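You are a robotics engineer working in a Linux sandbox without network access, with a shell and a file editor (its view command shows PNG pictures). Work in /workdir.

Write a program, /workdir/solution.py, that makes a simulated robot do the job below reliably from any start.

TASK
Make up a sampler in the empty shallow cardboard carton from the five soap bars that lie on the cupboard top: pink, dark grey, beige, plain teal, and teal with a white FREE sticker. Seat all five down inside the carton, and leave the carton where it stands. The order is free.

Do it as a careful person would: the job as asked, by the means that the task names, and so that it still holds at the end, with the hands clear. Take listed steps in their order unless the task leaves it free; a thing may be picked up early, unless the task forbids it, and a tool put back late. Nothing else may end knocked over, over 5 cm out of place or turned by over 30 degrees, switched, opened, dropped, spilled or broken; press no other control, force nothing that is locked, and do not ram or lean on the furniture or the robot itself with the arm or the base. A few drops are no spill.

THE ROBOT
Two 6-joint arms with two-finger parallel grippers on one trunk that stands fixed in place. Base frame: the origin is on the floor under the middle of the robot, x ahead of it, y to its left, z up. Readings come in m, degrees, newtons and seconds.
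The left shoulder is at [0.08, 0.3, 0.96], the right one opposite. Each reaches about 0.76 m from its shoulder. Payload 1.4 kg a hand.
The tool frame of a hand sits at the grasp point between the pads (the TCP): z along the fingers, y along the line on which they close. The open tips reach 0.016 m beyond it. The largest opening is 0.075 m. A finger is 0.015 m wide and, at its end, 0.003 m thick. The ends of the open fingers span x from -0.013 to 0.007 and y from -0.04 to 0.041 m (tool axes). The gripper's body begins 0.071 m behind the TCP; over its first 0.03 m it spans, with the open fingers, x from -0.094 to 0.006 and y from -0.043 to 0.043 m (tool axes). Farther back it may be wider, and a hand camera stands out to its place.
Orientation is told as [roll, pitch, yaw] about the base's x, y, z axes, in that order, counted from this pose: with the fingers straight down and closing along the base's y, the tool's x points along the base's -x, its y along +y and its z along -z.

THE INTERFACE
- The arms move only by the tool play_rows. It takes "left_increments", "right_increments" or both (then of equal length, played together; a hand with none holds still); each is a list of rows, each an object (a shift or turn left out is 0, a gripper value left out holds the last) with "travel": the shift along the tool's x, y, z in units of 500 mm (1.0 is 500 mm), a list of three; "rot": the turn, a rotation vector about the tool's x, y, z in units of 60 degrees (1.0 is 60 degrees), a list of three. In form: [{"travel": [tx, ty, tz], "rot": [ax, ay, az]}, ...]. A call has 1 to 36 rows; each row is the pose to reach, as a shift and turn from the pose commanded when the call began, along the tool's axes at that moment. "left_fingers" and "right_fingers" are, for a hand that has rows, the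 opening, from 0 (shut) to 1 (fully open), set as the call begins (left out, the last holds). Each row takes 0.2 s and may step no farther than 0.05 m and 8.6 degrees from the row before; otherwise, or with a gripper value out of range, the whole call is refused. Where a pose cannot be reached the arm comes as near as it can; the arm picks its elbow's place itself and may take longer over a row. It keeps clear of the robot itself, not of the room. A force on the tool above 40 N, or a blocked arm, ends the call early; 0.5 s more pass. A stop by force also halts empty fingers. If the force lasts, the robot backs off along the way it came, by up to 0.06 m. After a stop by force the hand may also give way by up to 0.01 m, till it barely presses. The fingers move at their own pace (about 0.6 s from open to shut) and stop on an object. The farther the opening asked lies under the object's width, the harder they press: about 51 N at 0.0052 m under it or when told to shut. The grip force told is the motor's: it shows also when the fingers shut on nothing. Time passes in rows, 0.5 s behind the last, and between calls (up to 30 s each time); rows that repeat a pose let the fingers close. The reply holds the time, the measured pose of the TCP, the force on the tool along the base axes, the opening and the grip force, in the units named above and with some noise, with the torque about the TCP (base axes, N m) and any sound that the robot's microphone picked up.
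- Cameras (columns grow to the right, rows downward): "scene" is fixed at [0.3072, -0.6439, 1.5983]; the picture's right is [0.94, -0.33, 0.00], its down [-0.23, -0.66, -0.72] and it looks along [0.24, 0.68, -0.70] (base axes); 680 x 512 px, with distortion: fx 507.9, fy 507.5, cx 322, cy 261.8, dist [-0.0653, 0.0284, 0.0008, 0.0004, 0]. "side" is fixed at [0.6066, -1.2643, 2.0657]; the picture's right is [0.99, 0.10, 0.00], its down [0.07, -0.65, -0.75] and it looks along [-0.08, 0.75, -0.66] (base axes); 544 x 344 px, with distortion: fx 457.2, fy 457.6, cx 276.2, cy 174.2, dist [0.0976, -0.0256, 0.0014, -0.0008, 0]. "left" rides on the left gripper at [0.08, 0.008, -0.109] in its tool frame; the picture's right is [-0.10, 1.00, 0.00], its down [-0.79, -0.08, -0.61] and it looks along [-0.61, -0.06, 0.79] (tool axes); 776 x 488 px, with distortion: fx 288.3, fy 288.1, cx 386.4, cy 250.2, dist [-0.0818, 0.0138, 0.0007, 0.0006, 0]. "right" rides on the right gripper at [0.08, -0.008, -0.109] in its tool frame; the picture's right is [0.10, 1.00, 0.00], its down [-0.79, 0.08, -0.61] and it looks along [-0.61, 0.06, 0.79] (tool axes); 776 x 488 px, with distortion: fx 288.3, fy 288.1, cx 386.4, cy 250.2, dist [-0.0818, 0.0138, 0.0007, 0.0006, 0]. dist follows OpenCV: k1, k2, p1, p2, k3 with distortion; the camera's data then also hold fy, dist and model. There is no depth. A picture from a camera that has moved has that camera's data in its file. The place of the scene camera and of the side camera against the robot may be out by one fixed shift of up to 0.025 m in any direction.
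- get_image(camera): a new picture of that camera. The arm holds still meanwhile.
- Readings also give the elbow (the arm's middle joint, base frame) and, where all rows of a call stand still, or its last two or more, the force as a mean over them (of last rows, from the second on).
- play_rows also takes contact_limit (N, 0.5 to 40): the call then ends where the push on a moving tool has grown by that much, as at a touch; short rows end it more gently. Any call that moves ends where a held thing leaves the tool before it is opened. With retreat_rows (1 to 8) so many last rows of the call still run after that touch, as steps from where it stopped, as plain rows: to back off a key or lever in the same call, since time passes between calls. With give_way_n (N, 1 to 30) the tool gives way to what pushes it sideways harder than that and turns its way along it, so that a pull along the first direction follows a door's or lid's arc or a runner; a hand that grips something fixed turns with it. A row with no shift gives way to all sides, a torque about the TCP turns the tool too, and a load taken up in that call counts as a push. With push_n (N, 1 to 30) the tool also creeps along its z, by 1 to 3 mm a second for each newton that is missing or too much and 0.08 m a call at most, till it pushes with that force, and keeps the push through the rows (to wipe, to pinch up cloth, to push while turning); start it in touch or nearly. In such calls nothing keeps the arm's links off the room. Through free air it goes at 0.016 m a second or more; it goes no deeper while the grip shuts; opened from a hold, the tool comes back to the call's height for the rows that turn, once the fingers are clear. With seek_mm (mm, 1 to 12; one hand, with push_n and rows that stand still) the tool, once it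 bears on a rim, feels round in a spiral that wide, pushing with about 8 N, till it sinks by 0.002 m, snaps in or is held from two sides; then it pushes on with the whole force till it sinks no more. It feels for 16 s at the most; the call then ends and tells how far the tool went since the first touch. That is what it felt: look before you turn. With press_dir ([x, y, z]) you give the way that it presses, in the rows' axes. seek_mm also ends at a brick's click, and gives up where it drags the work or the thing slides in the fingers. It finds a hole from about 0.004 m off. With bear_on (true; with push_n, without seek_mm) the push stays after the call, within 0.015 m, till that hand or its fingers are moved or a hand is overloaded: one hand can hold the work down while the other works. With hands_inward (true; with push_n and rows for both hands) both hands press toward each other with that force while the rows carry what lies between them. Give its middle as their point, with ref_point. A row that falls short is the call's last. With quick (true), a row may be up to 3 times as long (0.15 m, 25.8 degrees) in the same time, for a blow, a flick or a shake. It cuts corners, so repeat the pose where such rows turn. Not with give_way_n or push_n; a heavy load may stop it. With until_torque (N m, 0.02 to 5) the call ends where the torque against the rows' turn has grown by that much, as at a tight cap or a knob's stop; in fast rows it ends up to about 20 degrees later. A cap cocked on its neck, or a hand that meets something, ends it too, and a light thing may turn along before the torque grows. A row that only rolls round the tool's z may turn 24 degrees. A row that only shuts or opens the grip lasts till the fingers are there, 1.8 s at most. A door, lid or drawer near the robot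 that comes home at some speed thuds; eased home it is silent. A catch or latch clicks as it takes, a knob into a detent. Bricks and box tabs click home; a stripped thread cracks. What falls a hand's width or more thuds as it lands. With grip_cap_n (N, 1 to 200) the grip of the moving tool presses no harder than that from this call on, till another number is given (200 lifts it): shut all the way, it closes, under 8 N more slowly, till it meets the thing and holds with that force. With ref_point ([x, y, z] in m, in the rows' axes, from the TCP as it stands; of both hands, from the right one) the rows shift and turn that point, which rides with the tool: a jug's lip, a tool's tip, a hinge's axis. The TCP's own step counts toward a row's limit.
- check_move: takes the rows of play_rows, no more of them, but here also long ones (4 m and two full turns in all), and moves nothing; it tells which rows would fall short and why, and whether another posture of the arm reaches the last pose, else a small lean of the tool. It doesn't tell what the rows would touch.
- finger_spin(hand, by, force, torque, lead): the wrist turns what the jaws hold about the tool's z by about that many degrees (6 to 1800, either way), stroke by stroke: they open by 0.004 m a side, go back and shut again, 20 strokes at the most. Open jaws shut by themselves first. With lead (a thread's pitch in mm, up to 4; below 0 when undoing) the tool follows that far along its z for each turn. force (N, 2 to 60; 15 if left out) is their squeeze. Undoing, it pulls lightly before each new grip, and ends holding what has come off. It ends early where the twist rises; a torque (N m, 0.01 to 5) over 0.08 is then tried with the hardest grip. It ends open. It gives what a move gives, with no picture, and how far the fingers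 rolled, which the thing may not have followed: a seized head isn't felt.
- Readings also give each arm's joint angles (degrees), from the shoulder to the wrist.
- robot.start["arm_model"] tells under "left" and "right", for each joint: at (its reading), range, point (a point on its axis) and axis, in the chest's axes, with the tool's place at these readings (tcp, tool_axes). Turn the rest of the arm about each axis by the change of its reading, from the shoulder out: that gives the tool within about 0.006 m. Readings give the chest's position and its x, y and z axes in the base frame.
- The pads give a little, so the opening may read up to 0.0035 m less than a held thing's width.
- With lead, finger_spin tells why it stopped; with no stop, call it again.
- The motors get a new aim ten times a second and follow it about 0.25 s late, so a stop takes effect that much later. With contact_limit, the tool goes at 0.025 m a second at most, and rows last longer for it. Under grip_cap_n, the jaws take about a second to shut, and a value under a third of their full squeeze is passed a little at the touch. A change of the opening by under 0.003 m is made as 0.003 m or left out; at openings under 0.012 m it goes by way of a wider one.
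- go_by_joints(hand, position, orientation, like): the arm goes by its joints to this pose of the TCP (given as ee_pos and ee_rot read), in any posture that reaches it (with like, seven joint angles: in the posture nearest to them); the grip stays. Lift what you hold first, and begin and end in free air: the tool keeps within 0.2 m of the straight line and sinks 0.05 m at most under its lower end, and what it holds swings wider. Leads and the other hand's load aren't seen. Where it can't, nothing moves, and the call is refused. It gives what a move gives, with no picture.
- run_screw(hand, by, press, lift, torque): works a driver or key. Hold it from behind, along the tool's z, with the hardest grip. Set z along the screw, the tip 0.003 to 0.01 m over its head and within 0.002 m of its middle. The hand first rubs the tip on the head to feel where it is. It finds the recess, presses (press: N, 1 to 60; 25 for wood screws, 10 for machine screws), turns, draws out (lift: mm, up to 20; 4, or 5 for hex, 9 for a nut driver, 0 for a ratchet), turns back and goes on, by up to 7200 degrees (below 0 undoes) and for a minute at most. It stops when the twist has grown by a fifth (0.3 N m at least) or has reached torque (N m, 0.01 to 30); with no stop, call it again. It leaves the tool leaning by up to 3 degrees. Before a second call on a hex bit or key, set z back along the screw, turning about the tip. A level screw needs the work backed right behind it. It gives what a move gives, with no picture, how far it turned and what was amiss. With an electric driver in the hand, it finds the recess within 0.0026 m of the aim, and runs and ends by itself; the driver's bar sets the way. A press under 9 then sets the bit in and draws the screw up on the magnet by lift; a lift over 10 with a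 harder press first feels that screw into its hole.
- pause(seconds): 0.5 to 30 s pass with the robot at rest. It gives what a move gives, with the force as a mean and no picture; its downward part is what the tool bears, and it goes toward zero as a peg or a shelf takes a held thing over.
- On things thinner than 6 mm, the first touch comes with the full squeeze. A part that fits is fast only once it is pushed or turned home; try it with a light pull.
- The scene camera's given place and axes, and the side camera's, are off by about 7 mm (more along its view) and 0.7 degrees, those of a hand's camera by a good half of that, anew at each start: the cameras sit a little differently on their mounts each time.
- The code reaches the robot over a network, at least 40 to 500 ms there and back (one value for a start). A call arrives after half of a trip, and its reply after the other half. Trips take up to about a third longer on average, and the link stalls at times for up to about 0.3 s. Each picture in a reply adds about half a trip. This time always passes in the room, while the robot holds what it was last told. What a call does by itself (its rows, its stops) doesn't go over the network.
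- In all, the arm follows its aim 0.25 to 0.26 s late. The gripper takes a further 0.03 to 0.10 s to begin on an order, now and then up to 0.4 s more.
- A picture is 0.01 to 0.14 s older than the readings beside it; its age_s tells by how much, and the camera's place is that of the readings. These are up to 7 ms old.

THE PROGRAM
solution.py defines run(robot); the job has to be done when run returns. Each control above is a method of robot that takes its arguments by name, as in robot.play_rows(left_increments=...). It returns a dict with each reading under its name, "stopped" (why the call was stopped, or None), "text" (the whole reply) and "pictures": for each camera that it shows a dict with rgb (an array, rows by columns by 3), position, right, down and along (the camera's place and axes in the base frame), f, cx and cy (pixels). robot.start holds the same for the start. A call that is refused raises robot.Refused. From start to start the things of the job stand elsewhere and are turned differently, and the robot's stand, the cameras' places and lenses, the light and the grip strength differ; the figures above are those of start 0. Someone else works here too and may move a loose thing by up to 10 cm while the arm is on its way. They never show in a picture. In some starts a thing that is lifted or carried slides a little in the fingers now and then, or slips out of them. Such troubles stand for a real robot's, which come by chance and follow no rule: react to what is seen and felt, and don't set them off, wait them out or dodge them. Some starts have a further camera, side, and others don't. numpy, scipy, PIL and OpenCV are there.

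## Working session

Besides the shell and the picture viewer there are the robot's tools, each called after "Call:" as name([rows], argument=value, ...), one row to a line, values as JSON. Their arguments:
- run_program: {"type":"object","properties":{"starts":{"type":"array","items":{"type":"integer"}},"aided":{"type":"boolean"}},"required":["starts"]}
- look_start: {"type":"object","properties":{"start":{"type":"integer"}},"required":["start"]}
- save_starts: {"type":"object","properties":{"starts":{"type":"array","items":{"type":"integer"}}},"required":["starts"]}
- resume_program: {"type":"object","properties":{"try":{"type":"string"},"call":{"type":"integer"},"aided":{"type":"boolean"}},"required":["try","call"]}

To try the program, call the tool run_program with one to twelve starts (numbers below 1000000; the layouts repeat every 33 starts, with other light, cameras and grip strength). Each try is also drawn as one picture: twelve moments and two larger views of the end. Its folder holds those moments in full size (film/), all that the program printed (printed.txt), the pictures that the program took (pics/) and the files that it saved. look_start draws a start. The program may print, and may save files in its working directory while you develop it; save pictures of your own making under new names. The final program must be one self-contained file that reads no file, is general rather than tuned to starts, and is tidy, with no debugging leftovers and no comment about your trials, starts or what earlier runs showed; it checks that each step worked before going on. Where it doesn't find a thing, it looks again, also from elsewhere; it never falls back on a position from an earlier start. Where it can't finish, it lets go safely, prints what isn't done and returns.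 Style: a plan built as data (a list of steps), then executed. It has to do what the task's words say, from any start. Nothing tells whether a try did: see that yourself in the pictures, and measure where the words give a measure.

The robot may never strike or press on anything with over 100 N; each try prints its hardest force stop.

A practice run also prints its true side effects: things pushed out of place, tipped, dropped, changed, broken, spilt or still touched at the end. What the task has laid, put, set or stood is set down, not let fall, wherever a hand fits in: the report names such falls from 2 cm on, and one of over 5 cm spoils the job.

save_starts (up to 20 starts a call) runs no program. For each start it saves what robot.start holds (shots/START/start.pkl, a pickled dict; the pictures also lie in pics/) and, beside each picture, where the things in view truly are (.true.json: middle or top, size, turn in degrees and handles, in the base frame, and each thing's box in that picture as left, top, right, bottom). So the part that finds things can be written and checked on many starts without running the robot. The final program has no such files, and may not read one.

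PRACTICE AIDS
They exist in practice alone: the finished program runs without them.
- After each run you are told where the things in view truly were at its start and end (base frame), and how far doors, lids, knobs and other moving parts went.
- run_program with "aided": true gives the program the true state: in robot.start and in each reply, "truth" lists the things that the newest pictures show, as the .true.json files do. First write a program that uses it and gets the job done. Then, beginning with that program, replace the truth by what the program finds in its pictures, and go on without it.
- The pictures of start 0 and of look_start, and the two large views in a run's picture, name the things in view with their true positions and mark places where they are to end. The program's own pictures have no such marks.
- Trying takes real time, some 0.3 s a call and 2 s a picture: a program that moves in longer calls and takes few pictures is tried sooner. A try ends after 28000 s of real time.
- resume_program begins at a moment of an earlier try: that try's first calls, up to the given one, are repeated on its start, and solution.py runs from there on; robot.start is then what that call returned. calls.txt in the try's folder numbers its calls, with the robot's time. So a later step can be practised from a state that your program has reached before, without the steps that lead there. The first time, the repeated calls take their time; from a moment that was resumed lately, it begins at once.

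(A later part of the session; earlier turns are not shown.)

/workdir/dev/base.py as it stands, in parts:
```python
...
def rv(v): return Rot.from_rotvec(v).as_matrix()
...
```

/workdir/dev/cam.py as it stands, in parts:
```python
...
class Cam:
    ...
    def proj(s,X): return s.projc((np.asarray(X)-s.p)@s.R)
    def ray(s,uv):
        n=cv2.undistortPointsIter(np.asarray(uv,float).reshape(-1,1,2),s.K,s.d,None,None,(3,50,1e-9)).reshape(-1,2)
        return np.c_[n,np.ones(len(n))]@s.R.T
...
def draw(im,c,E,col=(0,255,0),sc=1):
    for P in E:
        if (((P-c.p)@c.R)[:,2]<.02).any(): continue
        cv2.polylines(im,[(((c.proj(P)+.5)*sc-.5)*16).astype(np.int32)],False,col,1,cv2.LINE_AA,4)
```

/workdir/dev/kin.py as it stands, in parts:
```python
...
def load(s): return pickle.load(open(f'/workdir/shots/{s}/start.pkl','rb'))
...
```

View /workdir/view/f0.png

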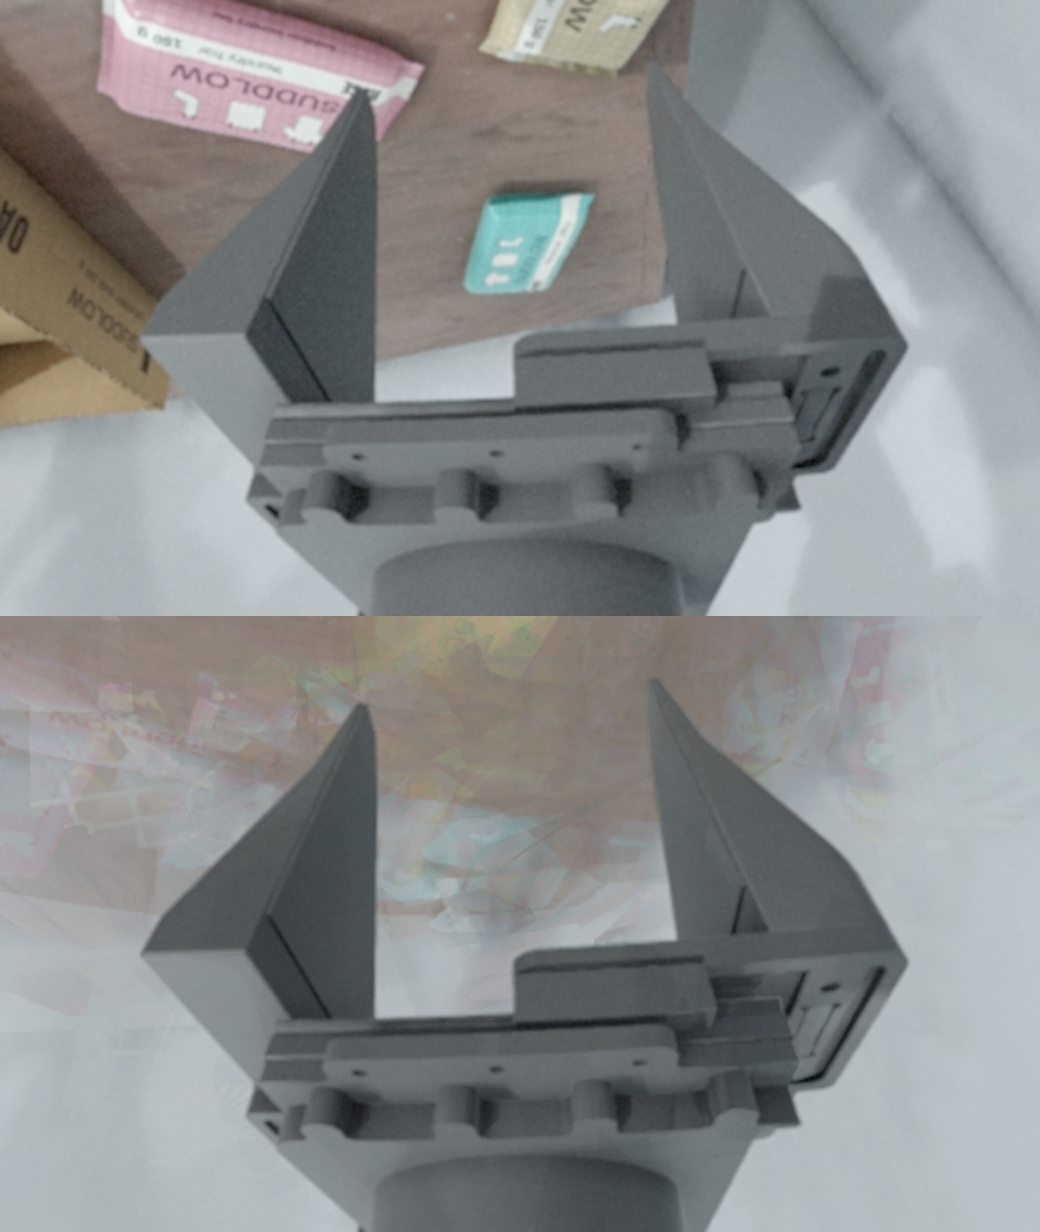

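```bash
cd /workdir/dev && cat > outl.py <<'EOF'
from cam import *
from scipy.optimize import least_squares
np.set_printoptions(precision=4,suppress=True,linewidth=200)
X,G=pickle.load(open('cal.pkl','rb'))
def nominal(h):
    s=1 if h=='left' else -1
    return Rot.from_matrix(np.array([[-.0975*s,.9952,.0004*s],[-.7868,-.0771*s,-.6123],[-.6094,-.06*s,.7906]]).T).as_matrix(),np.array([.0801,.0078*s,-.1095])
def camof(pic,h,x):
    c=Cam(pic); R,p=nominal(h); c.R=R@rv(x[:3]); c.p=p+x[3:]; return c
L=pickle.load(open('../runs/004_start7/log.pkl','rb')); e=[e for e in L if e['cam']=='left'][0]
x=X[('004_start7','left')]; print(x[6:12]); c=camof(e['pic'],'left',np.r_[np.radians(x[6:9]),x[9:12]/1000])
def bp(Xz,Yz,ax,val):
    r=c.ray([[130+Xz/2-.25,180+(Yz-616)/2-.25]])[0]; return c.p+r*(val-c.p[ax])/r[ax]
S={'Lo':[(358,706,0,.007),(305,772,0,.007),(163,912,0,.007),(143,950,0,.007)],'Lb':[(146,956,2,-.06),(255,1072,2,-.06)],
 'Li':[(364,704,1,-.0375),(373,720,1,-.0375),(377,750,1,-.0375),(374,1012,1,-.0375)],
 'r1':[(382,1018,2,-.071),(510,1013,2,-.071)],'r2':[(514,1008,0,.007),(514,966,0,.007)],'r3':[(528,950,0,.007),(672,941,0,.007)],
 'Ri':[(653,681,1,.0375),(648,696,1,.0375),(651,740,1,.0375),(677,936,1,.0375)],
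 'Ro':[(658,682,0,.007),(705,750,0,.007),(845,858,0,.007),(908,962,0,.007)],'Rb':[(906,966,2,-.06),(836,1080,2,-.06)],
 'b1':[(284,1144,0,-.015),(360,1212,0,-.015)],'b2':[(750,1144,0,-.015),(710,1226,0,-.015)]}
for k,v in S.items(): print(k,[bp(*a).round(4).tolist() for a in v])
pickle.dump({k:np.array([bp(*a) for a in v]) for k,v in S.items()},open('outl0.pkl','wb'))
EOF
python3 outl.py
```

```text
[ -0.2732   0.1783   0.0904   6.0721   1.0142 -16.9214]
Lo [[0.007, -0.0398, 0.0021], [0.007, -0.0468, -0.0247], [0.007, -0.0634, -0.0632], [0.007, -0.0633, -0.0713]]
Lb [[-0.0115, -0.0787, -0.06], [-0.0682, -0.077, -0.06]]
Li [[0.0084, -0.0375, 0.0006], [0.001, -0.0375, 0.0038], [-0.0065, -0.0375, -0.0], [-0.0439, -0.0375, -0.0564]]
r1 [[-0.0192, -0.0269, -0.071], [-0.0193, -0.0017, -0.071]]
r2 [[0.007, 0.0015, -0.0841], [0.007, 0.0015, -0.0772]]
r3 [[0.007, 0.0037, -0.0745], [0.007, 0.0262, -0.0746]]
Ri [[0.0084, 0.0375, -0.0003], [0.0008, 0.0375, 0.0046], [-0.009, 0.0375, -0.002], [-0.0377, 0.0375, -0.0441]]
Ro [[0.007, 0.0392, 0.0014], [0.007, 0.0434, -0.028], [0.007, 0.0593, -0.0609], [0.007, 0.0598, -0.0815]]
Rb [[-0.0324, 0.0843, -0.06], [-0.0923, 0.0849, -0.06]]
b1 [[-0.015, -0.0385, -0.0947], [-0.015, -0.0239, -0.1042]]
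b2 [[-0.015, 0.0354, -0.0971], [-0.015, 0.0269, -0.1072]]
```

```bash
cd /workdir/dev && sed -i "s/x=X\[('004_start7','left')\]; print(x\[6:12\]);/x=np.r_[np.zeros(9),0,1,-4];/" outl.py && python3 outl.py && cat > outl2.py <<'EOF'
from outl import *
import scipy.sparse as sp
S=pickle.load(open('outl0.pkl','rb')); keys=list(S); V=np.vstack([S[k] for k in keys]); V0=V.copy()
segs=[];i=0
for k in keys:
    segs+=[(i+j,i+j+1) for j in range(len(S[k])-1)]; i+=len(S[k])
pics=[]
for s in range(20):
    d=pickle.load(open(f'../shots/{s}/start.pkl','rb'))
    for h in('left','right'): pics.append((f'{s}{h[0]}',h,d['pictures'][h],d['pictures'][h]['rgb'].astype(np.float32)))
for run in '003_start0 004_start7 004_start8 004_start12 004_start14'.split():
    L=pickle.load(open(f'../runs/{run}/log.pkl','rb'))
    for h in('left','right'):
        E=[e for e in L if e['cam']==h]; pics.append((run[4:]+h[0],h,E[0]['pic'],np.mean([e['pic']['rgb'] for e in E],0).astype(np.float32)))
A=[];B=[];F=[]
for a,b in segs:
    n=max(2,int(np.linalg.norm(c.proj(V[a])-c.proj(V[b]))/4)); A+=[a]*n; B+=[b]*n; F+=list((np.arange(n)+.5)/n)
A,B,F=np.array(A),np.array(B),np.array(F)[:,None]
def pts(V): return V[A]*(1-F)+V[B]*F
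def normals(c,V):
    t=c.proj(V[B])-c.proj(V[A]); t/=np.linalg.norm(t,axis=1)[:,None]; return np.c_[t[:,1],-t[:,0]]
def samp(I,U): return cv2.remap(I,U[...,0].astype(np.float32),U[...,1].astype(np.float32),cv2.INTER_LINEAR)
XS=[];IM=[]
for name,h,pic,rgb in pics:
    l=np.log(cv2.GaussianBlur(rgb,(0,0),.8)+10); IM.append(l); c=camof(pic,h,np.zeros(6)); N=normals(c,V); P=pts(V)
    l2=cv2.GaussianBlur(l,(0,0),1.2); gy,gx=np.gradient(l2,axis=(0,1))
    g=np.arange(-10,10.1,1)/1000; D=np.stack(np.meshgrid(g,g,g),-1).reshape(-1,3); U=c.proj(P[None,::2]-D[:,None])
    e=np.linalg.norm(samp(gx,U)*N[::2,:1]+samp(gy,U)*N[::2,1:],axis=2); sc=np.minimum(e,.06).mean(1); j=sc.argmax(); XS.append(np.r_[0,0,0,D[j]])
XS=np.array(XS)
for it,reach in enumerate((4,3,2,2)):
    M=[]
    for (name,h,pic,rgb),l,x in zip(pics,IM,XS):
        c=camof(pic,h,x); N=normals(c,V); u=c.proj(pts(V)); o=np.arange(-reach-1,reach+1.01,.25); Z=samp(l,u[:,None]+o[None,:,None]*N[:,None])
        e=np.linalg.norm(Z[:,8:]-Z[:,:-8],axis=2); i=e.argmax(1); good=(e.max(1)>.05)&(i>0)&(i<e.shape[1]-1)
        M.append((u+N*o[4:-4][i][:,None],N,good))
    nv=V.size
    def f(z):
        V=z[:nv].reshape(-1,3); XS=z[nv:].reshape(-1,6); P=pts(V); out=[]
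        for (name,h,pic,rgb),x,(u,N,good),c in zip(pics,XS,M,CS):
            R,p=NOM[h]; c.R=R@rv(x[:3]); c.p=p+x[3:]
            out.append(((c.proj(P)-u)*N).sum(1)*good/.6)
        pri=[]; i=0
        for k in keys:
            for j in range(len(S[k])):
                if k in('Lo','Ro'): pri.append((V[i,0]-.007)/.0002)
                if k in('Li','Ri'): pri.append((abs(V[i,1])-.0375)/.0001)
                i+=1
        return np.r_[np.concatenate(out),(XS/np.r_[[.005]*3,[.003]*3]).ravel(),((V-V0)/.006).ravel(),pri]
    CS=[Cam(p[2]) for p in pics]; NOM={h:nominal(h) for h in('left','right')}
    z=np.r_[V.ravel(),XS.ravel()]
    for _ in range(4):
        r=f(z); J=np.zeros((len(r),len(z)),np.float32); n=len(A)
        for j in range(nv): d=z.copy(); d[j]+=1e-6; J[:,j]=(f(d)-r)/1e-6
        for j in range(6):
            d=z.copy(); d[nv+j::6]+=1e-6; dd=(f(d)-r)/1e-6
            for k in range(len(pics)): J[k*n:(k+1)*n,nv+6*k+j]=dd[k*n:(k+1)*n]; J[len(pics)*n+6*k+j,nv+6*k+j]=dd[len(pics)*n+6*k+j]
        w=np.ones(len(r)); w[:n*len(pics)]=1/(1+(r[:n*len(pics)]/1.5)**2); J=sp.csr_matrix(J).astype(float)
        z=z-np.linalg.solve((J.T@sp.diags(w)@J).toarray(),J.T@(w*r))
    V=z[:nv].reshape(-1,3); XS=z[nv:].reshape(-1,6); r=f(z)[:n*len(pics)].reshape(len(pics),-1)*.6
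    print(it,'med px',np.median(abs(r[r!=0])),'good',(r!=0).mean())
for p,x,rr in zip(pics,XS,r): print(p[0],np.degrees(x[:3]).round(2),(x[3:]*1000).round(1),((abs(rr)<1)&(rr!=0)).mean().round(2),end=' | ')
print('\nmean',XS[:40].mean(0),'sd',np.degrees(XS[:40,:3].std(0)),XS[:40,3:].std(0))
i=0;O={}
for k in keys: O[k]=V[i:i+len(S[k])]; i+=len(S[k]); print(k,(O[k]*1000).round(1).tolist())
pickle.dump((O,{p[0]:x for p,x in zip(pics,XS)}),open('outl1.pkl','wb'))
ims=[]
for j in (0,1,6,9):
    name,h,pic,rgb=pics[j]; im=(255*(rgb/255)**.55).astype(np.uint8); im=cv2.resize(im,None,fx=1.5,fy=1.5); draw(im,camof(pic,h,XS[j]),list(O.values()),sc=1.5); ims.append(im[270:,200:960])
cv2.imwrite('../view/f1.png',np.vstack([np.hstack(ims[:2]),np.hstack(ims[2:])])[:,:,::-1])
EOF
time python3 outl2.py | tail -n +12
```

```text
Lo [[0.007, -0.0369, 0.0064], [0.007, -0.0432, -0.0187], [0.007, -0.0584, -0.0547], [0.007, -0.0583, -0.0623]]
Lb [[0.002, -0.0616, -0.06], [-0.0429, -0.06, -0.06]]
Li [[0.0037, -0.0375, 0.0126], [-0.0035, -0.0375, 0.0157], [-0.011, -0.0375, 0.012], [-0.0487, -0.0375, -0.0434]]
r1 [[0.0002, -0.0185, -0.071], [0.0001, 0.0006, -0.071]]
r2 [[0.007, 0.0018, -0.074], [0.007, 0.0019, -0.0676]]
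r3 [[0.007, 0.0039, -0.0651], [0.007, 0.0247, -0.0651]]
Ri [[0.0018, 0.0375, 0.0151], [-0.006, 0.0375, 0.0202], [-0.016, 0.0375, 0.0135], [-0.0448, 0.0375, -0.0295]]
Ro [[0.007, 0.0367, 0.0059], [0.007, 0.0406, -0.0216], [0.007, 0.0554, -0.0522], [0.007, 0.0558, -0.0714]]
Rb [[-0.014, 0.0686, -0.06], [-0.061, 0.0688, -0.06]]
b1 [[-0.015, -0.0359, -0.0833], [-0.015, -0.0221, -0.0922]]
b2 [[-0.015, 0.0337, -0.0853], [-0.015, 0.0257, -0.0949]]
0 med px 0.44603232904411844 good 0.8185657370517928
1 med px 0.3689017287132402 good 0.7984860557768925
2 med px 0.32278823154270403 good 0.7658167330677291
3 med px 0.30118878354783885 good 0.7405577689243028
0l [ 0.57 -0.18  0.16] [-0.6  5.6  2.1] 0.73 | 0r [0.46 0.3  0.08] [-0.9  3.4 -2.6] 0.6 | 1l [-0.31 -0.84  0.03] [-1.2  3.1  6.8] 0.63 | 1r [0.06 0.27 1.13] [-3.7  3.3  6.1] 0.46 | 2l [ 0.2   0.16 -0.26] [-0.7  7.7  0.7] 0.77 | 2r [-0.47  0.23 -0.14] [ 3.3  0.2 -8.9] 0.63 | 3l [ 0.29 -0.25  0.19] [ 3.8  2.8 -4. ] 0.71 | 3r [-0.11  0.06 -0.32] [-0.1  5.7  2.5] 0.61 | 4l [-0.19  0.41  0.45] [-6.9 -0.9  9.3] 0.63 | 4r [-0.25  0.33 -0.13] [ 1.1  4.4 -8. ] 0.62 | 5l [ 0.33 -1.04  0.32] [-3.3  1.2  5. ] 0.76 | 5r [-0.59  0.05  0.75] [-3.   2.4  2.3] 0.41 | 6l [-0.12 -0.58  0.57] [-1.1  4.9  1.4] 0.75 | 6r [ 0.54  1.11 -0.48] [-3.   2.3  0.9] 0.65 | 7l [-0.21 -0.2   0.08] [ 2.5  5.2 -3. ] 0.8 | 7r [-0.1   0.79 -0.65] [-3.4  3.7 -0.6] 0.67 | 8l [-0.02 -1.08  0.55] [-2.6  3.2  1.6] 0.69 | 8r [0.43 0.72 1.17] [ 0.1  2.2 -2.5] 0.5 | 9l [0.04 0.2  0.27] [-2.7  5.3  2.7] 0.71 | 9r [-0.56  0.24  0.07] [ 1.7  0.8 -7.4] 0.68 | 10l [ 0.26 -0.4   0.57] [-1.4  5.4  0.7] 0.76 | 10r [-0.49  0.3  -0.54] [-2.5  6.3 -5.3] 0.64 | 11l [ 0.22 -0.7  -0.23] [-4.  -0.2  8. ] 0.73 | 11r [-0.52 -0.27 -0.16] [-0.1  2.5 -0.1] 0.65 | 12l [ 0.3  -0.27  0.09] [-2.6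  4.   4.3] 0.71 | 12r [-0.13  0.48 -0.96] [-7.3  4.9  2.3] 0.43 | 13l [ 0.23 -0.71  0.17] [-1.6  4.6  1.4] 0.76 | 13r [0.03 0.43 0.03] [-2.8  2.3  6.4] 0.58 | 14l [-0.25 -0.39  0.08] [-3.2  6.7  0.1] 0.78 | 14r [-0.13  0.53 -0.33] [ 7.4  2.1 -7.8] 0.66 | 15l [ 0.78 -0.23 -0.26] [-4.5  4.5  6.5] 0.72 | 15r [-0.34 -0.35 -0.5 ] [-6.2  4.2 -0. ] 0.61 | 16l [-0.22 -0.07  0.25] [-2.2  3.9  5.4] 0.6 | 16r [-0.02 -0.28  0.13] [ 4.3 -2.1 -5.4] 0.64 | 17l [ 0.3   0.33 -0.12] [-2.6  3.2  4.3] 0.73 | 17r [-0.05  1.28 -0.52] [ 4.3  5.4 -5.4] 0.65 | 18l [-0.55 -0.47  0.34] [-2.2  3.3  6.6] 0.61 | 18r [0.45 1.   0.03] [ 1.8  2.7 -6.7] 0.57 | 19l [ 0.21 -0.07  0.5 ] [0.2 4.8 1.3] 0.74 | 19r [ 0.82  0.2  -0.04] [ 3.7  0.7 -5. ] 0.66 | start0l [0.24 0.04 0.08] [0.1 5.  2.3] 0.73 | start0r [-0.04  0.28 -0.02] [-0.3  3.3 -1.3] 0.63 | start7l [-0.28 -0.08 -0.12] [ 3.   4.7 -3.1] 0.83 | start7r [-0.17  0.67 -0.73] [-3.3  3.9 -0.2] 0.59 | start8l [ 0.09 -0.78  0.43] [-2.4  2.4  1.5] 0.78 | start8r [ 0.05 -0.21 -0.1 ] [ 3.8  2.3 -9.6] 0.63 | start12l [ 0.06  0.18 -0.09] [-2.   2.8  4.3] 0.73 | start12r [-0.31  1.28 -0.19] [-8.6  4.2  7.1] 0.61 | start14l [-0.42 -0.26 -0.07] [-2.8  6.2  0.3] 0.81 | start14r [-0.09  0.97 -0.55] [ 7.3  0.8 -7.6] 0.69 | 
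mean [ 0.0004  0.0005  0.001  -0.0011  0.0034  0.0004] sd [0.3652 0.5457 0.4418] [0.0032 0.0021 0.0048]
Lo [[7.0, -37.5, 10.5], [7.0, -41.8, -16.9], [6.9, -57.0, -53.1], [6.9, -57.3, -57.7]]
Lb [[7.6, -52.5, -64.6], [-38.9, -48.9, -67.0]]
Li [[6.2, -37.5, 20.7], [-10.1, -37.6, 25.0], [-20.1, -37.4, 14.3], [-41.5, -37.7, -15.3]]
r1 [[15.0, -11.1, -76.6], [19.5, 9.5, -79.0]]
r2 [[8.1, 5.9, -74.5], [9.6, 5.2, -68.1]]
r3 [[22.5, -0.4, -73.2], [24.1, 21.4, -73.8]]
Ri [[-2.5, 37.5, 6.3], [4.0, 37.4, 5.4], [-3.0, 37.4, 2.3], [-19.3, 37.7, -19.2]]
Ro [[6.8, 47.3, -8.5], [6.7, 47.0, -15.1], [7.2, 60.9, -50.0], [7.5, 63.2, -85.7]]
Rb [[-12.2, 71.3, -61.2], [-60.7, 68.2, -63.3]]
b1 [[-6.5, -31.9, -84.0], [-12.6, -19.4, -92.0]]
b2 [[-9.6, 33.4, -89.3], [-7.5, 27.4, -95.8]]
real	0m11.565s
user	0m11.212s
sys	0m0.965s
```

View /workdir/view/f1.png

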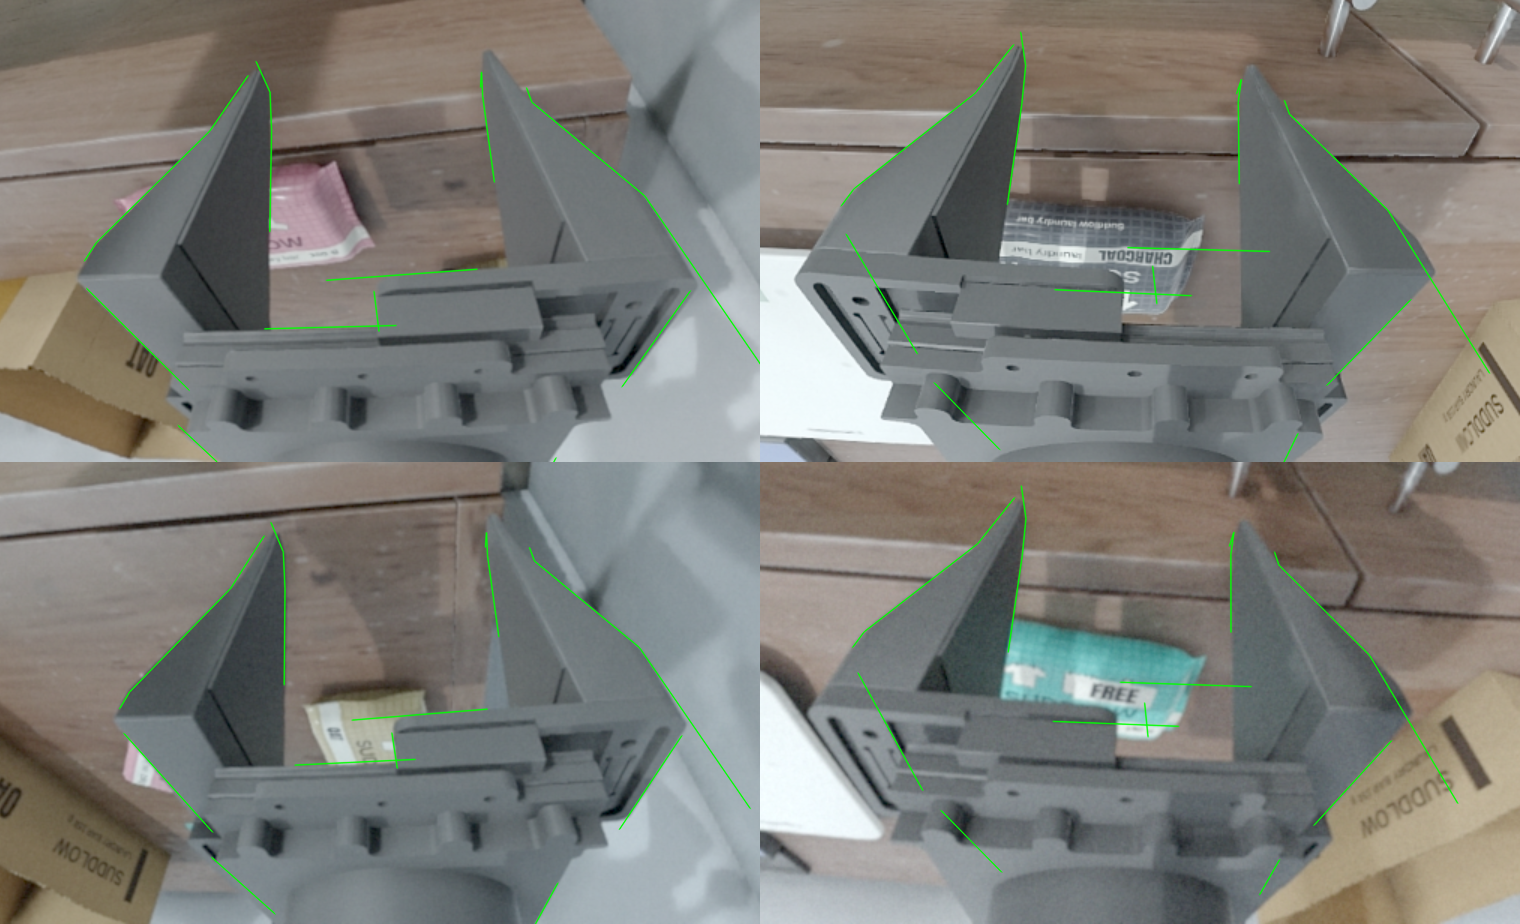

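```bash
cd /workdir/dev && python3 - <<'EOF'
s=open('outl2.py').read()
s=s.replace("pics=[]\n","pics=[]; UREF=c.proj(V); MIR={'left':np.ones(3),'right':np.array([1,-1,1])}\n")
s=s.replace("N=normals(c,V); P=pts(V)","N=normals(c,V*MIR[h]); P=pts(V)*MIR[h]")
s=s.replace("N=normals(c,V); u=c.proj(pts(V))","N=normals(c,V*MIR[h]); u=c.proj(pts(V)*MIR[h])")
s=s.replace("out.append(((c.proj(P)-u)*N).sum(1)*good/.6)","out.append(((c.proj(P*MIR[h])-u)*N).sum(1)*good/.6)\n            if name=='start7l': anchor=(c.proj(V)-UREF).ravel()/.3")
s=s.replace(",pri]",",pri,anchor]")
s=s.replace("J[len(pics)*n+6*k+j,nv+6*k+j]=dd[len(pics)*n+6*k+j]","J[len(pics)*n+6*k+j,nv+6*k+j]=dd[len(pics)*n+6*k+j]\n            J[-2*len(V):,nv+6*42+j]=dd[-2*len(V):]")
s=s.replace("list(O.values()),sc","[o*MIR[h] for o in O.values()],sc").replace("(V-V0)/.006","(V-V0)/.02")
s=s.replace("for p,x,rr in zip(pics,XS,r): print","for p,x,rr in zip(pics,XS,r):\n  if p[0].startswith('st') or p[0][:-1] in('0','7','8','12','14'): print")
open('outl2.py','w').write(s)
EOF
time python3 outl2.py | tail -n +12
```

```text
0 med px 0.35102560163724206 good 0.869003984063745
1 med px 0.3208995087716533 good 0.8989641434262948
2 med px 0.28621900471777384 good 0.8745816733067729
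3 med px 0.2750087787674952 good 0.8721115537848606
0l [ 0.35 -0.19  0.37] [0.8 3.5 0.1] 0.82 | 0r [-0.2  -0.01  0.1 ] [-0.6  1.1  1.1] 0.75 | 7l [-0.07  0.17  0.08] [ 3.9  2.1 -6.1] 0.91 | 7r [-0.25 -0.24 -0.54] [-3.4  3.1  2. ] 0.8 | 8l [ 0.1  -0.23  0.26] [-1.3 -1.3 -1.1] 0.78 | 8r [ 0.07 -0.17  0.04] [ 3.  -0.7 -7. ] 0.89 | 12l [-0.01 -0.33  0.24] [-1.1  1.9  2.8] 0.76 | 12r [-0.71 -1.09  0.84] [-5.2  7.4  0.9] 0.33 | 14l [ 0.09 -0.19  0.13] [-2.2  3.9 -3.1] 0.88 | 14r [0.49 0.26 0.09] [ 5.7  0.3 -4.9] 0.9 | start0l [0.24 0.   0.01] [1.3 2.6 0.4] 0.88 | start0r [0.54 0.06 0.12] [-1.5  1.   0.7] 0.87 | start7l [-0.45  0.2  -0.22] [ 5.   1.6 -5.9] 0.82 | start7r [-0.07 -0.29 -0.52] [-3.5  3.2  1.9] 0.9 | start8l [ 0.02 -0.06  0.2 ] [-0.9 -1.8 -1. ] 0.88 | start8r [-0.04 -0.3   0.04] [ 3.4 -0.4 -6.8] 0.96 | start12l [-0.36  0.52 -0.1 ] [-0.2 -0.3  2.9] 0.89 | start12r [-0.24 -0.28  0.95] [-5.4  5.8 -0.9] 0.33 | start14l [-0.13 -0.14 -0.04] [-1.7  3.6 -2.8] 0.97 | start14r [0.47 0.15 0.13] [ 5.9  0.6 -4.8] 0.96 | 
mean [-0.0002 -0.0014  0.0009 -0.0005  0.0009  0.0004] sd [0.5074 0.3207 0.3096] [0.0028 0.0025 0.0043]
Lo [[6.9, -39.0, 10.8], [7.0, -44.4, -16.1], [7.1, -60.5, -54.7], [7.0, -60.8, -62.1]]
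Lb [[9.4, -57.9, -64.9], [-40.7, -60.6, -62.9]]
Li [[4.9, -37.5, 14.4], [-2.1, -37.5, 16.5], [-10.0, -37.4, 12.8], [-49.1, -37.6, -43.9]]
r1 [[4.6, -17.6, -73.5], [4.4, 1.6, -73.4]]
r2 [[4.7, 2.7, -72.8], [6.4, 2.6, -67.0]]
r3 [[13.5, 5.0, -68.9], [13.9, 25.2, -69.0]]
Ri [[6.5, 37.5, 12.0], [0.1, 37.5, 14.5], [-10.3, 37.4, 8.6], [-38.1, 37.6, -33.9]]
Ro [[7.1, 39.8, 10.5], [7.1, 44.9, -16.2], [7.0, 59.6, -50.7], [6.8, 59.9, -71.1]]
Rb [[-14.2, 73.1, -60.2], [-61.8, 72.5, -60.9]]
b1 [[-12.3, -36.1, -86.1], [-50.9, -34.5, -86.8]]
b2 [[-16.0, 36.2, -86.3], [-15.3, 27.4, -96.4]]
real	0m12.405s
user	0m11.940s
sys	0m1.012s
```

View /workdir/view/f1.png

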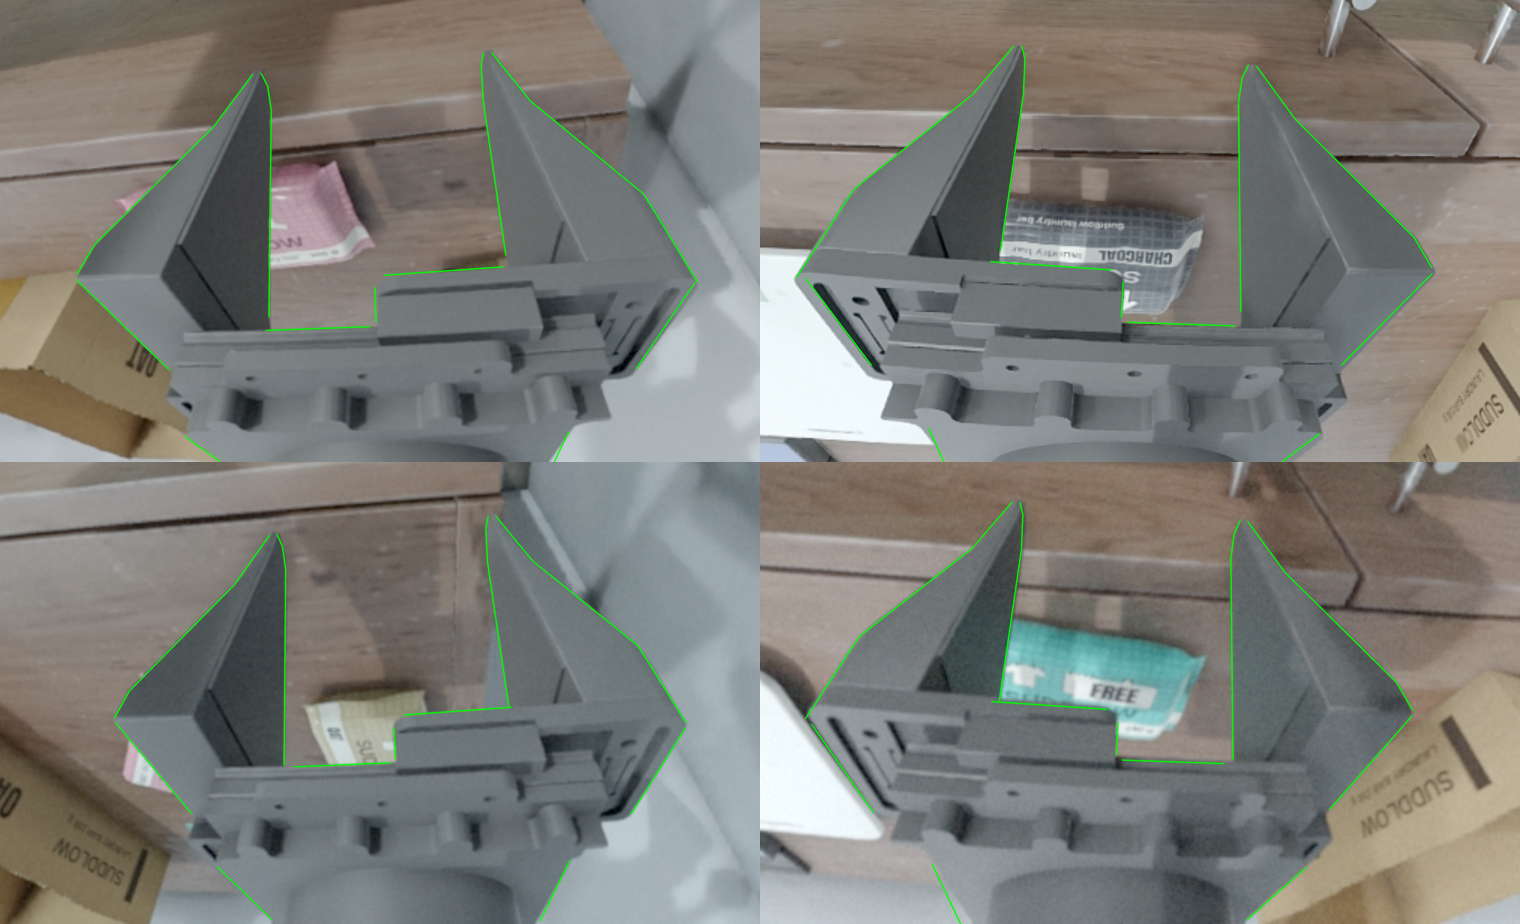

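```bash
cd /workdir/dev && python3 - <<'EOF'
s=open('outl2.py').read()
s=s.replace("keys=list(S);","keys=[k for k in S if k not in('b1','b2','Rb')];")
s=s.replace("np.arange(-10,10.1,1)","np.arange(-15,15.1,1)").replace("P[None,::2]","P[None,::3]").replace("N[::2","N[::3")
s=s.replace("        return np.r_[np.concatenate(out)","""        ix=np.cumsum([0]+[len(S[k]) for k in keys]); W={k:V[a:b] for k,a,b in zip(keys,ix,ix[1:])}; m=np.array([1,-1,1])
        def off(p,a,b): t=(b-a)/np.linalg.norm(b-a); return (p-a)-t*((p-a)@t)
        pri+=list((W['Li'][1]-W['Ri'][1]*m)/.0002)+list(off(W['Ri'][3]*m,W['Li'][2],W['Li'][3])/.0002)+list(off(W['Ri'][2]*m,W['Li'][2],W['Li'][3])/.0002)
        pri+=list(off(W['Ro'][0]*m,W['Lo'][0],W['Lo'][1])/.0001)+list(off(W['Ro'][2]*m,W['Lo'][1],W['Lo'][2])/.0001)+[(W['Li'][1,2]-.016)/.0002]
        return np.r_[np.concatenate(out)""")
s=s.replace("e=np.linalg.norm(samp(gx,U)*N[::3,:1]+samp(gy,U)*N[::3,1:],axis=2)","e=np.linalg.norm(samp(gx,U)*N[::3,:1]+samp(gy,U)*N[::3,1:],axis=2)")
s=s.replace("print('\\nmean'","print('\\nmax',abs(XS[:,3:]).max(0),'worst',np.sort(((abs(r)<1)&(r!=0)).mean(1))[:6]); print('\\nmean'")
open('outl2.py','w').write(s)
EOF
time python3 outl2.py | tail -n +12
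```

```text
0 med px 0.33773986881138296 good 0.9367924528301886
1 med px 0.32088655400382643 good 0.9612264150943396
2 med px 0.2873376445464875 good 0.9579245283018868
3 med px 0.27551480433086595 good 0.960377358490566
0l [-1.12  0.22  0.02] [4.1 2.1 3. ] 0.86 | 0r [0.61 0.19 0.06] [-0.5  0.9  0.5] 0.89 | 7l [ 0.   -0.11 -0.05] [ 5.   2.3 -5.7] 0.93 | 7r [ 0.26 -0.02 -0.44] [-2.9  3.1  1.6] 0.93 | 8l [-1.1  -0.1  -0.15] [ 1.2 -2.3  2. ] 0.69 | 8r [-0.15 -0.07  0.08] [ 4.6 -0.6 -6.3] 0.89 | 12l [ 0.32 -0.1   0.16] [-0.1  1.   2. ] 0.82 | 12r [0.43 0.33 0.14] [-8.3  3.9  7.4] 0.79 | 14l [-0.12 -0.34  0.01] [-0.8  4.  -2.5] 0.87 | 14r [0.6  0.35 0.06] [ 6.8  0.4 -4.9] 0.92 | start0l [0.27 0.09 0.2 ] [2.7 2.4 0. ] 0.97 | start0r [0.64 0.12 0.07] [-0.4  1.1  0.5] 1.0 | start7l [-0.24 -0.12 -0.25] [ 5.8  2.1 -5.8] 0.97 | start7r [ 0.23 -0.08 -0.47] [-2.7  3.1  1.7] 0.97 | start8l [ 0.03 -0.05  0.23] [ 0.4 -2.1 -0.9] 0.99 | start8r [-0.2  -0.21  0.11] [ 4.8 -0.2 -6.2] 1.0 | start12l [ 0.22  0.17 -0.03] [0.3 0.2 2. ] 0.97 | start12r [ 0.64  0.26 -0.01] [-8.5  3.9  7.4] 0.91 | start14l [-0.51 -0.17 -0.1 ] [ 0.   3.4 -2.2] 0.95 | start14r [0.57 0.1  0.07] [ 7.1  1.  -4.9] 0.98 | 
max [0.0085 0.0058 0.0085] worst [0.6698 0.6792 0.6934 0.6981 0.717  0.7217]

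mean [-0.001   0.0004 -0.0003  0.0008  0.0007  0.0008] sd [0.6735 0.2558 0.2437] [0.0032 0.0025 0.0039]
Lo [[7.1, -39.9, 13.1], [6.9, -45.5, -14.0], [6.9, -62.1, -53.2], [7.1, -62.3, -60.9]]
Lb [[10.0, -58.6, -64.5], [-32.9, -57.2, -65.5]]
Li [[7.1, -37.5, 13.7], [0.4, -37.5, 15.9], [-7.9, -37.4, 12.4], [-46.5, -37.5, -44.1]]
r1 [[14.9, -14.3, -77.9], [15.0, 2.6, -78.0]]
r2 [[4.2, 2.3, -71.5], [5.8, 2.3, -65.4]]
r3 [[25.6, 5.8, -75.6], [25.9, 22.9, -75.7]]
Ri [[7.6, 37.5, 12.9], [0.7, 37.4, 16.1], [-9.5, 37.3, 9.9], [-38.1, 37.8, -32.3]]
Ro [[7.1, 39.9, 13.2], [7.5, 45.1, -14.8], [6.8, 60.3, -49.3], [6.5, 60.8, -69.6]]
real	0m17.059s
user	0m15.621s
sys	0m2.482s
```

```bash
cd /workdir/dev && python3 - <<'EOF'
s=open('outl2.py').read()
s=s.replace("if k in('Lo','Ro'):","if k in('r1',): pri.append((V[i,2]+.071)/.0003)\n                if k in('Lo','Ro','r2','r3'):")
s=s.replace("l=np.log(cv2.GaussianBlur(rgb,(0,0),.8)+10)","l=cv2.GaussianBlur(rgb,(0,0),.8)/80")
open('outl2.py','w').write(s)
EOF
time python3 outl2.py | tail -n +15 | sed 's/.*start0l/start0l/'
```

```text
3 med px 0.24784021122993222 good 0.9530188679245283
start0l [-0.17  0.19  0.19] [1.5 2.1 0.8] 1.0 | start0r [0.53 0.13 0.09] [-1.8  1.2  0.6] 1.0 | start7l [ 0.03 -0.07 -0.23] [ 3.9  1.9 -6.7] 0.97 | start7r [ 0.14 -0.07 -0.49] [-4.2  3.1  1.7] 1.0 | start8l [ 0.04 -0.08  0.26] [-1.2 -2.  -1.2] 1.0 | start8r [ 0.32 -0.25  0.04] [ 2.6 -0.1 -7.7] 1.0 | start12l [-0.27  0.37 -0.21] [-0.6 -0.4  3. ] 1.0 | start12r [0.13 0.35 0.06] [-9.5  3.8  8.5] 0.99 | start14l [ 0.02 -0.15  0.  ] [-2.2  3.3 -3.4] 0.98 | start14r [0.41 0.17 0.02] [ 5.6  0.8 -4.9] 1.0 | 
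max [0.0097 0.0055 0.0086] worst [0.5613 0.6557 0.6557 0.6604 0.6651 0.6934]

mean [-0.0007 -0.0002 -0.0005 -0.0007  0.0007  0.0007] sd [0.6454 0.2747 0.2698] [0.0032 0.0023 0.0047]
Lo [[6.9, -39.2, 10.8], [6.9, -44.5, -16.1], [7.0, -60.9, -54.8], [7.1, -60.9, -62.4]]
Lb [[5.9, -60.8, -63.3], [-41.5, -61.3, -62.8]]
Li [[5.6, -37.5, 13.6], [-1.2, -37.6, 15.8], [-9.6, -37.5, 12.4], [-48.6, -37.6, -44.0]]
r1 [[-0.6, -19.2, -71.1], [-1.3, 1.0, -70.8]]
r2 [[7.0, 2.5, -74.4], [6.9, 2.2, -67.7]]
r3 [[7.5, 4.6, -65.3], [7.2, 26.4, -65.1]]
Ri [[5.8, 37.5, 13.1], [-1.0, 37.5, 16.0], [-11.3, 37.3, 10.1], [-40.3, 37.7, -32.2]]
Ro [[7.0, 39.4, 10.6], [7.4, 44.3, -16.7], [6.8, 59.2, -51.0], [6.4, 59.7, -71.1]]
real	0m17.204s
user	0m16.059s
sys	0m2.281s
```

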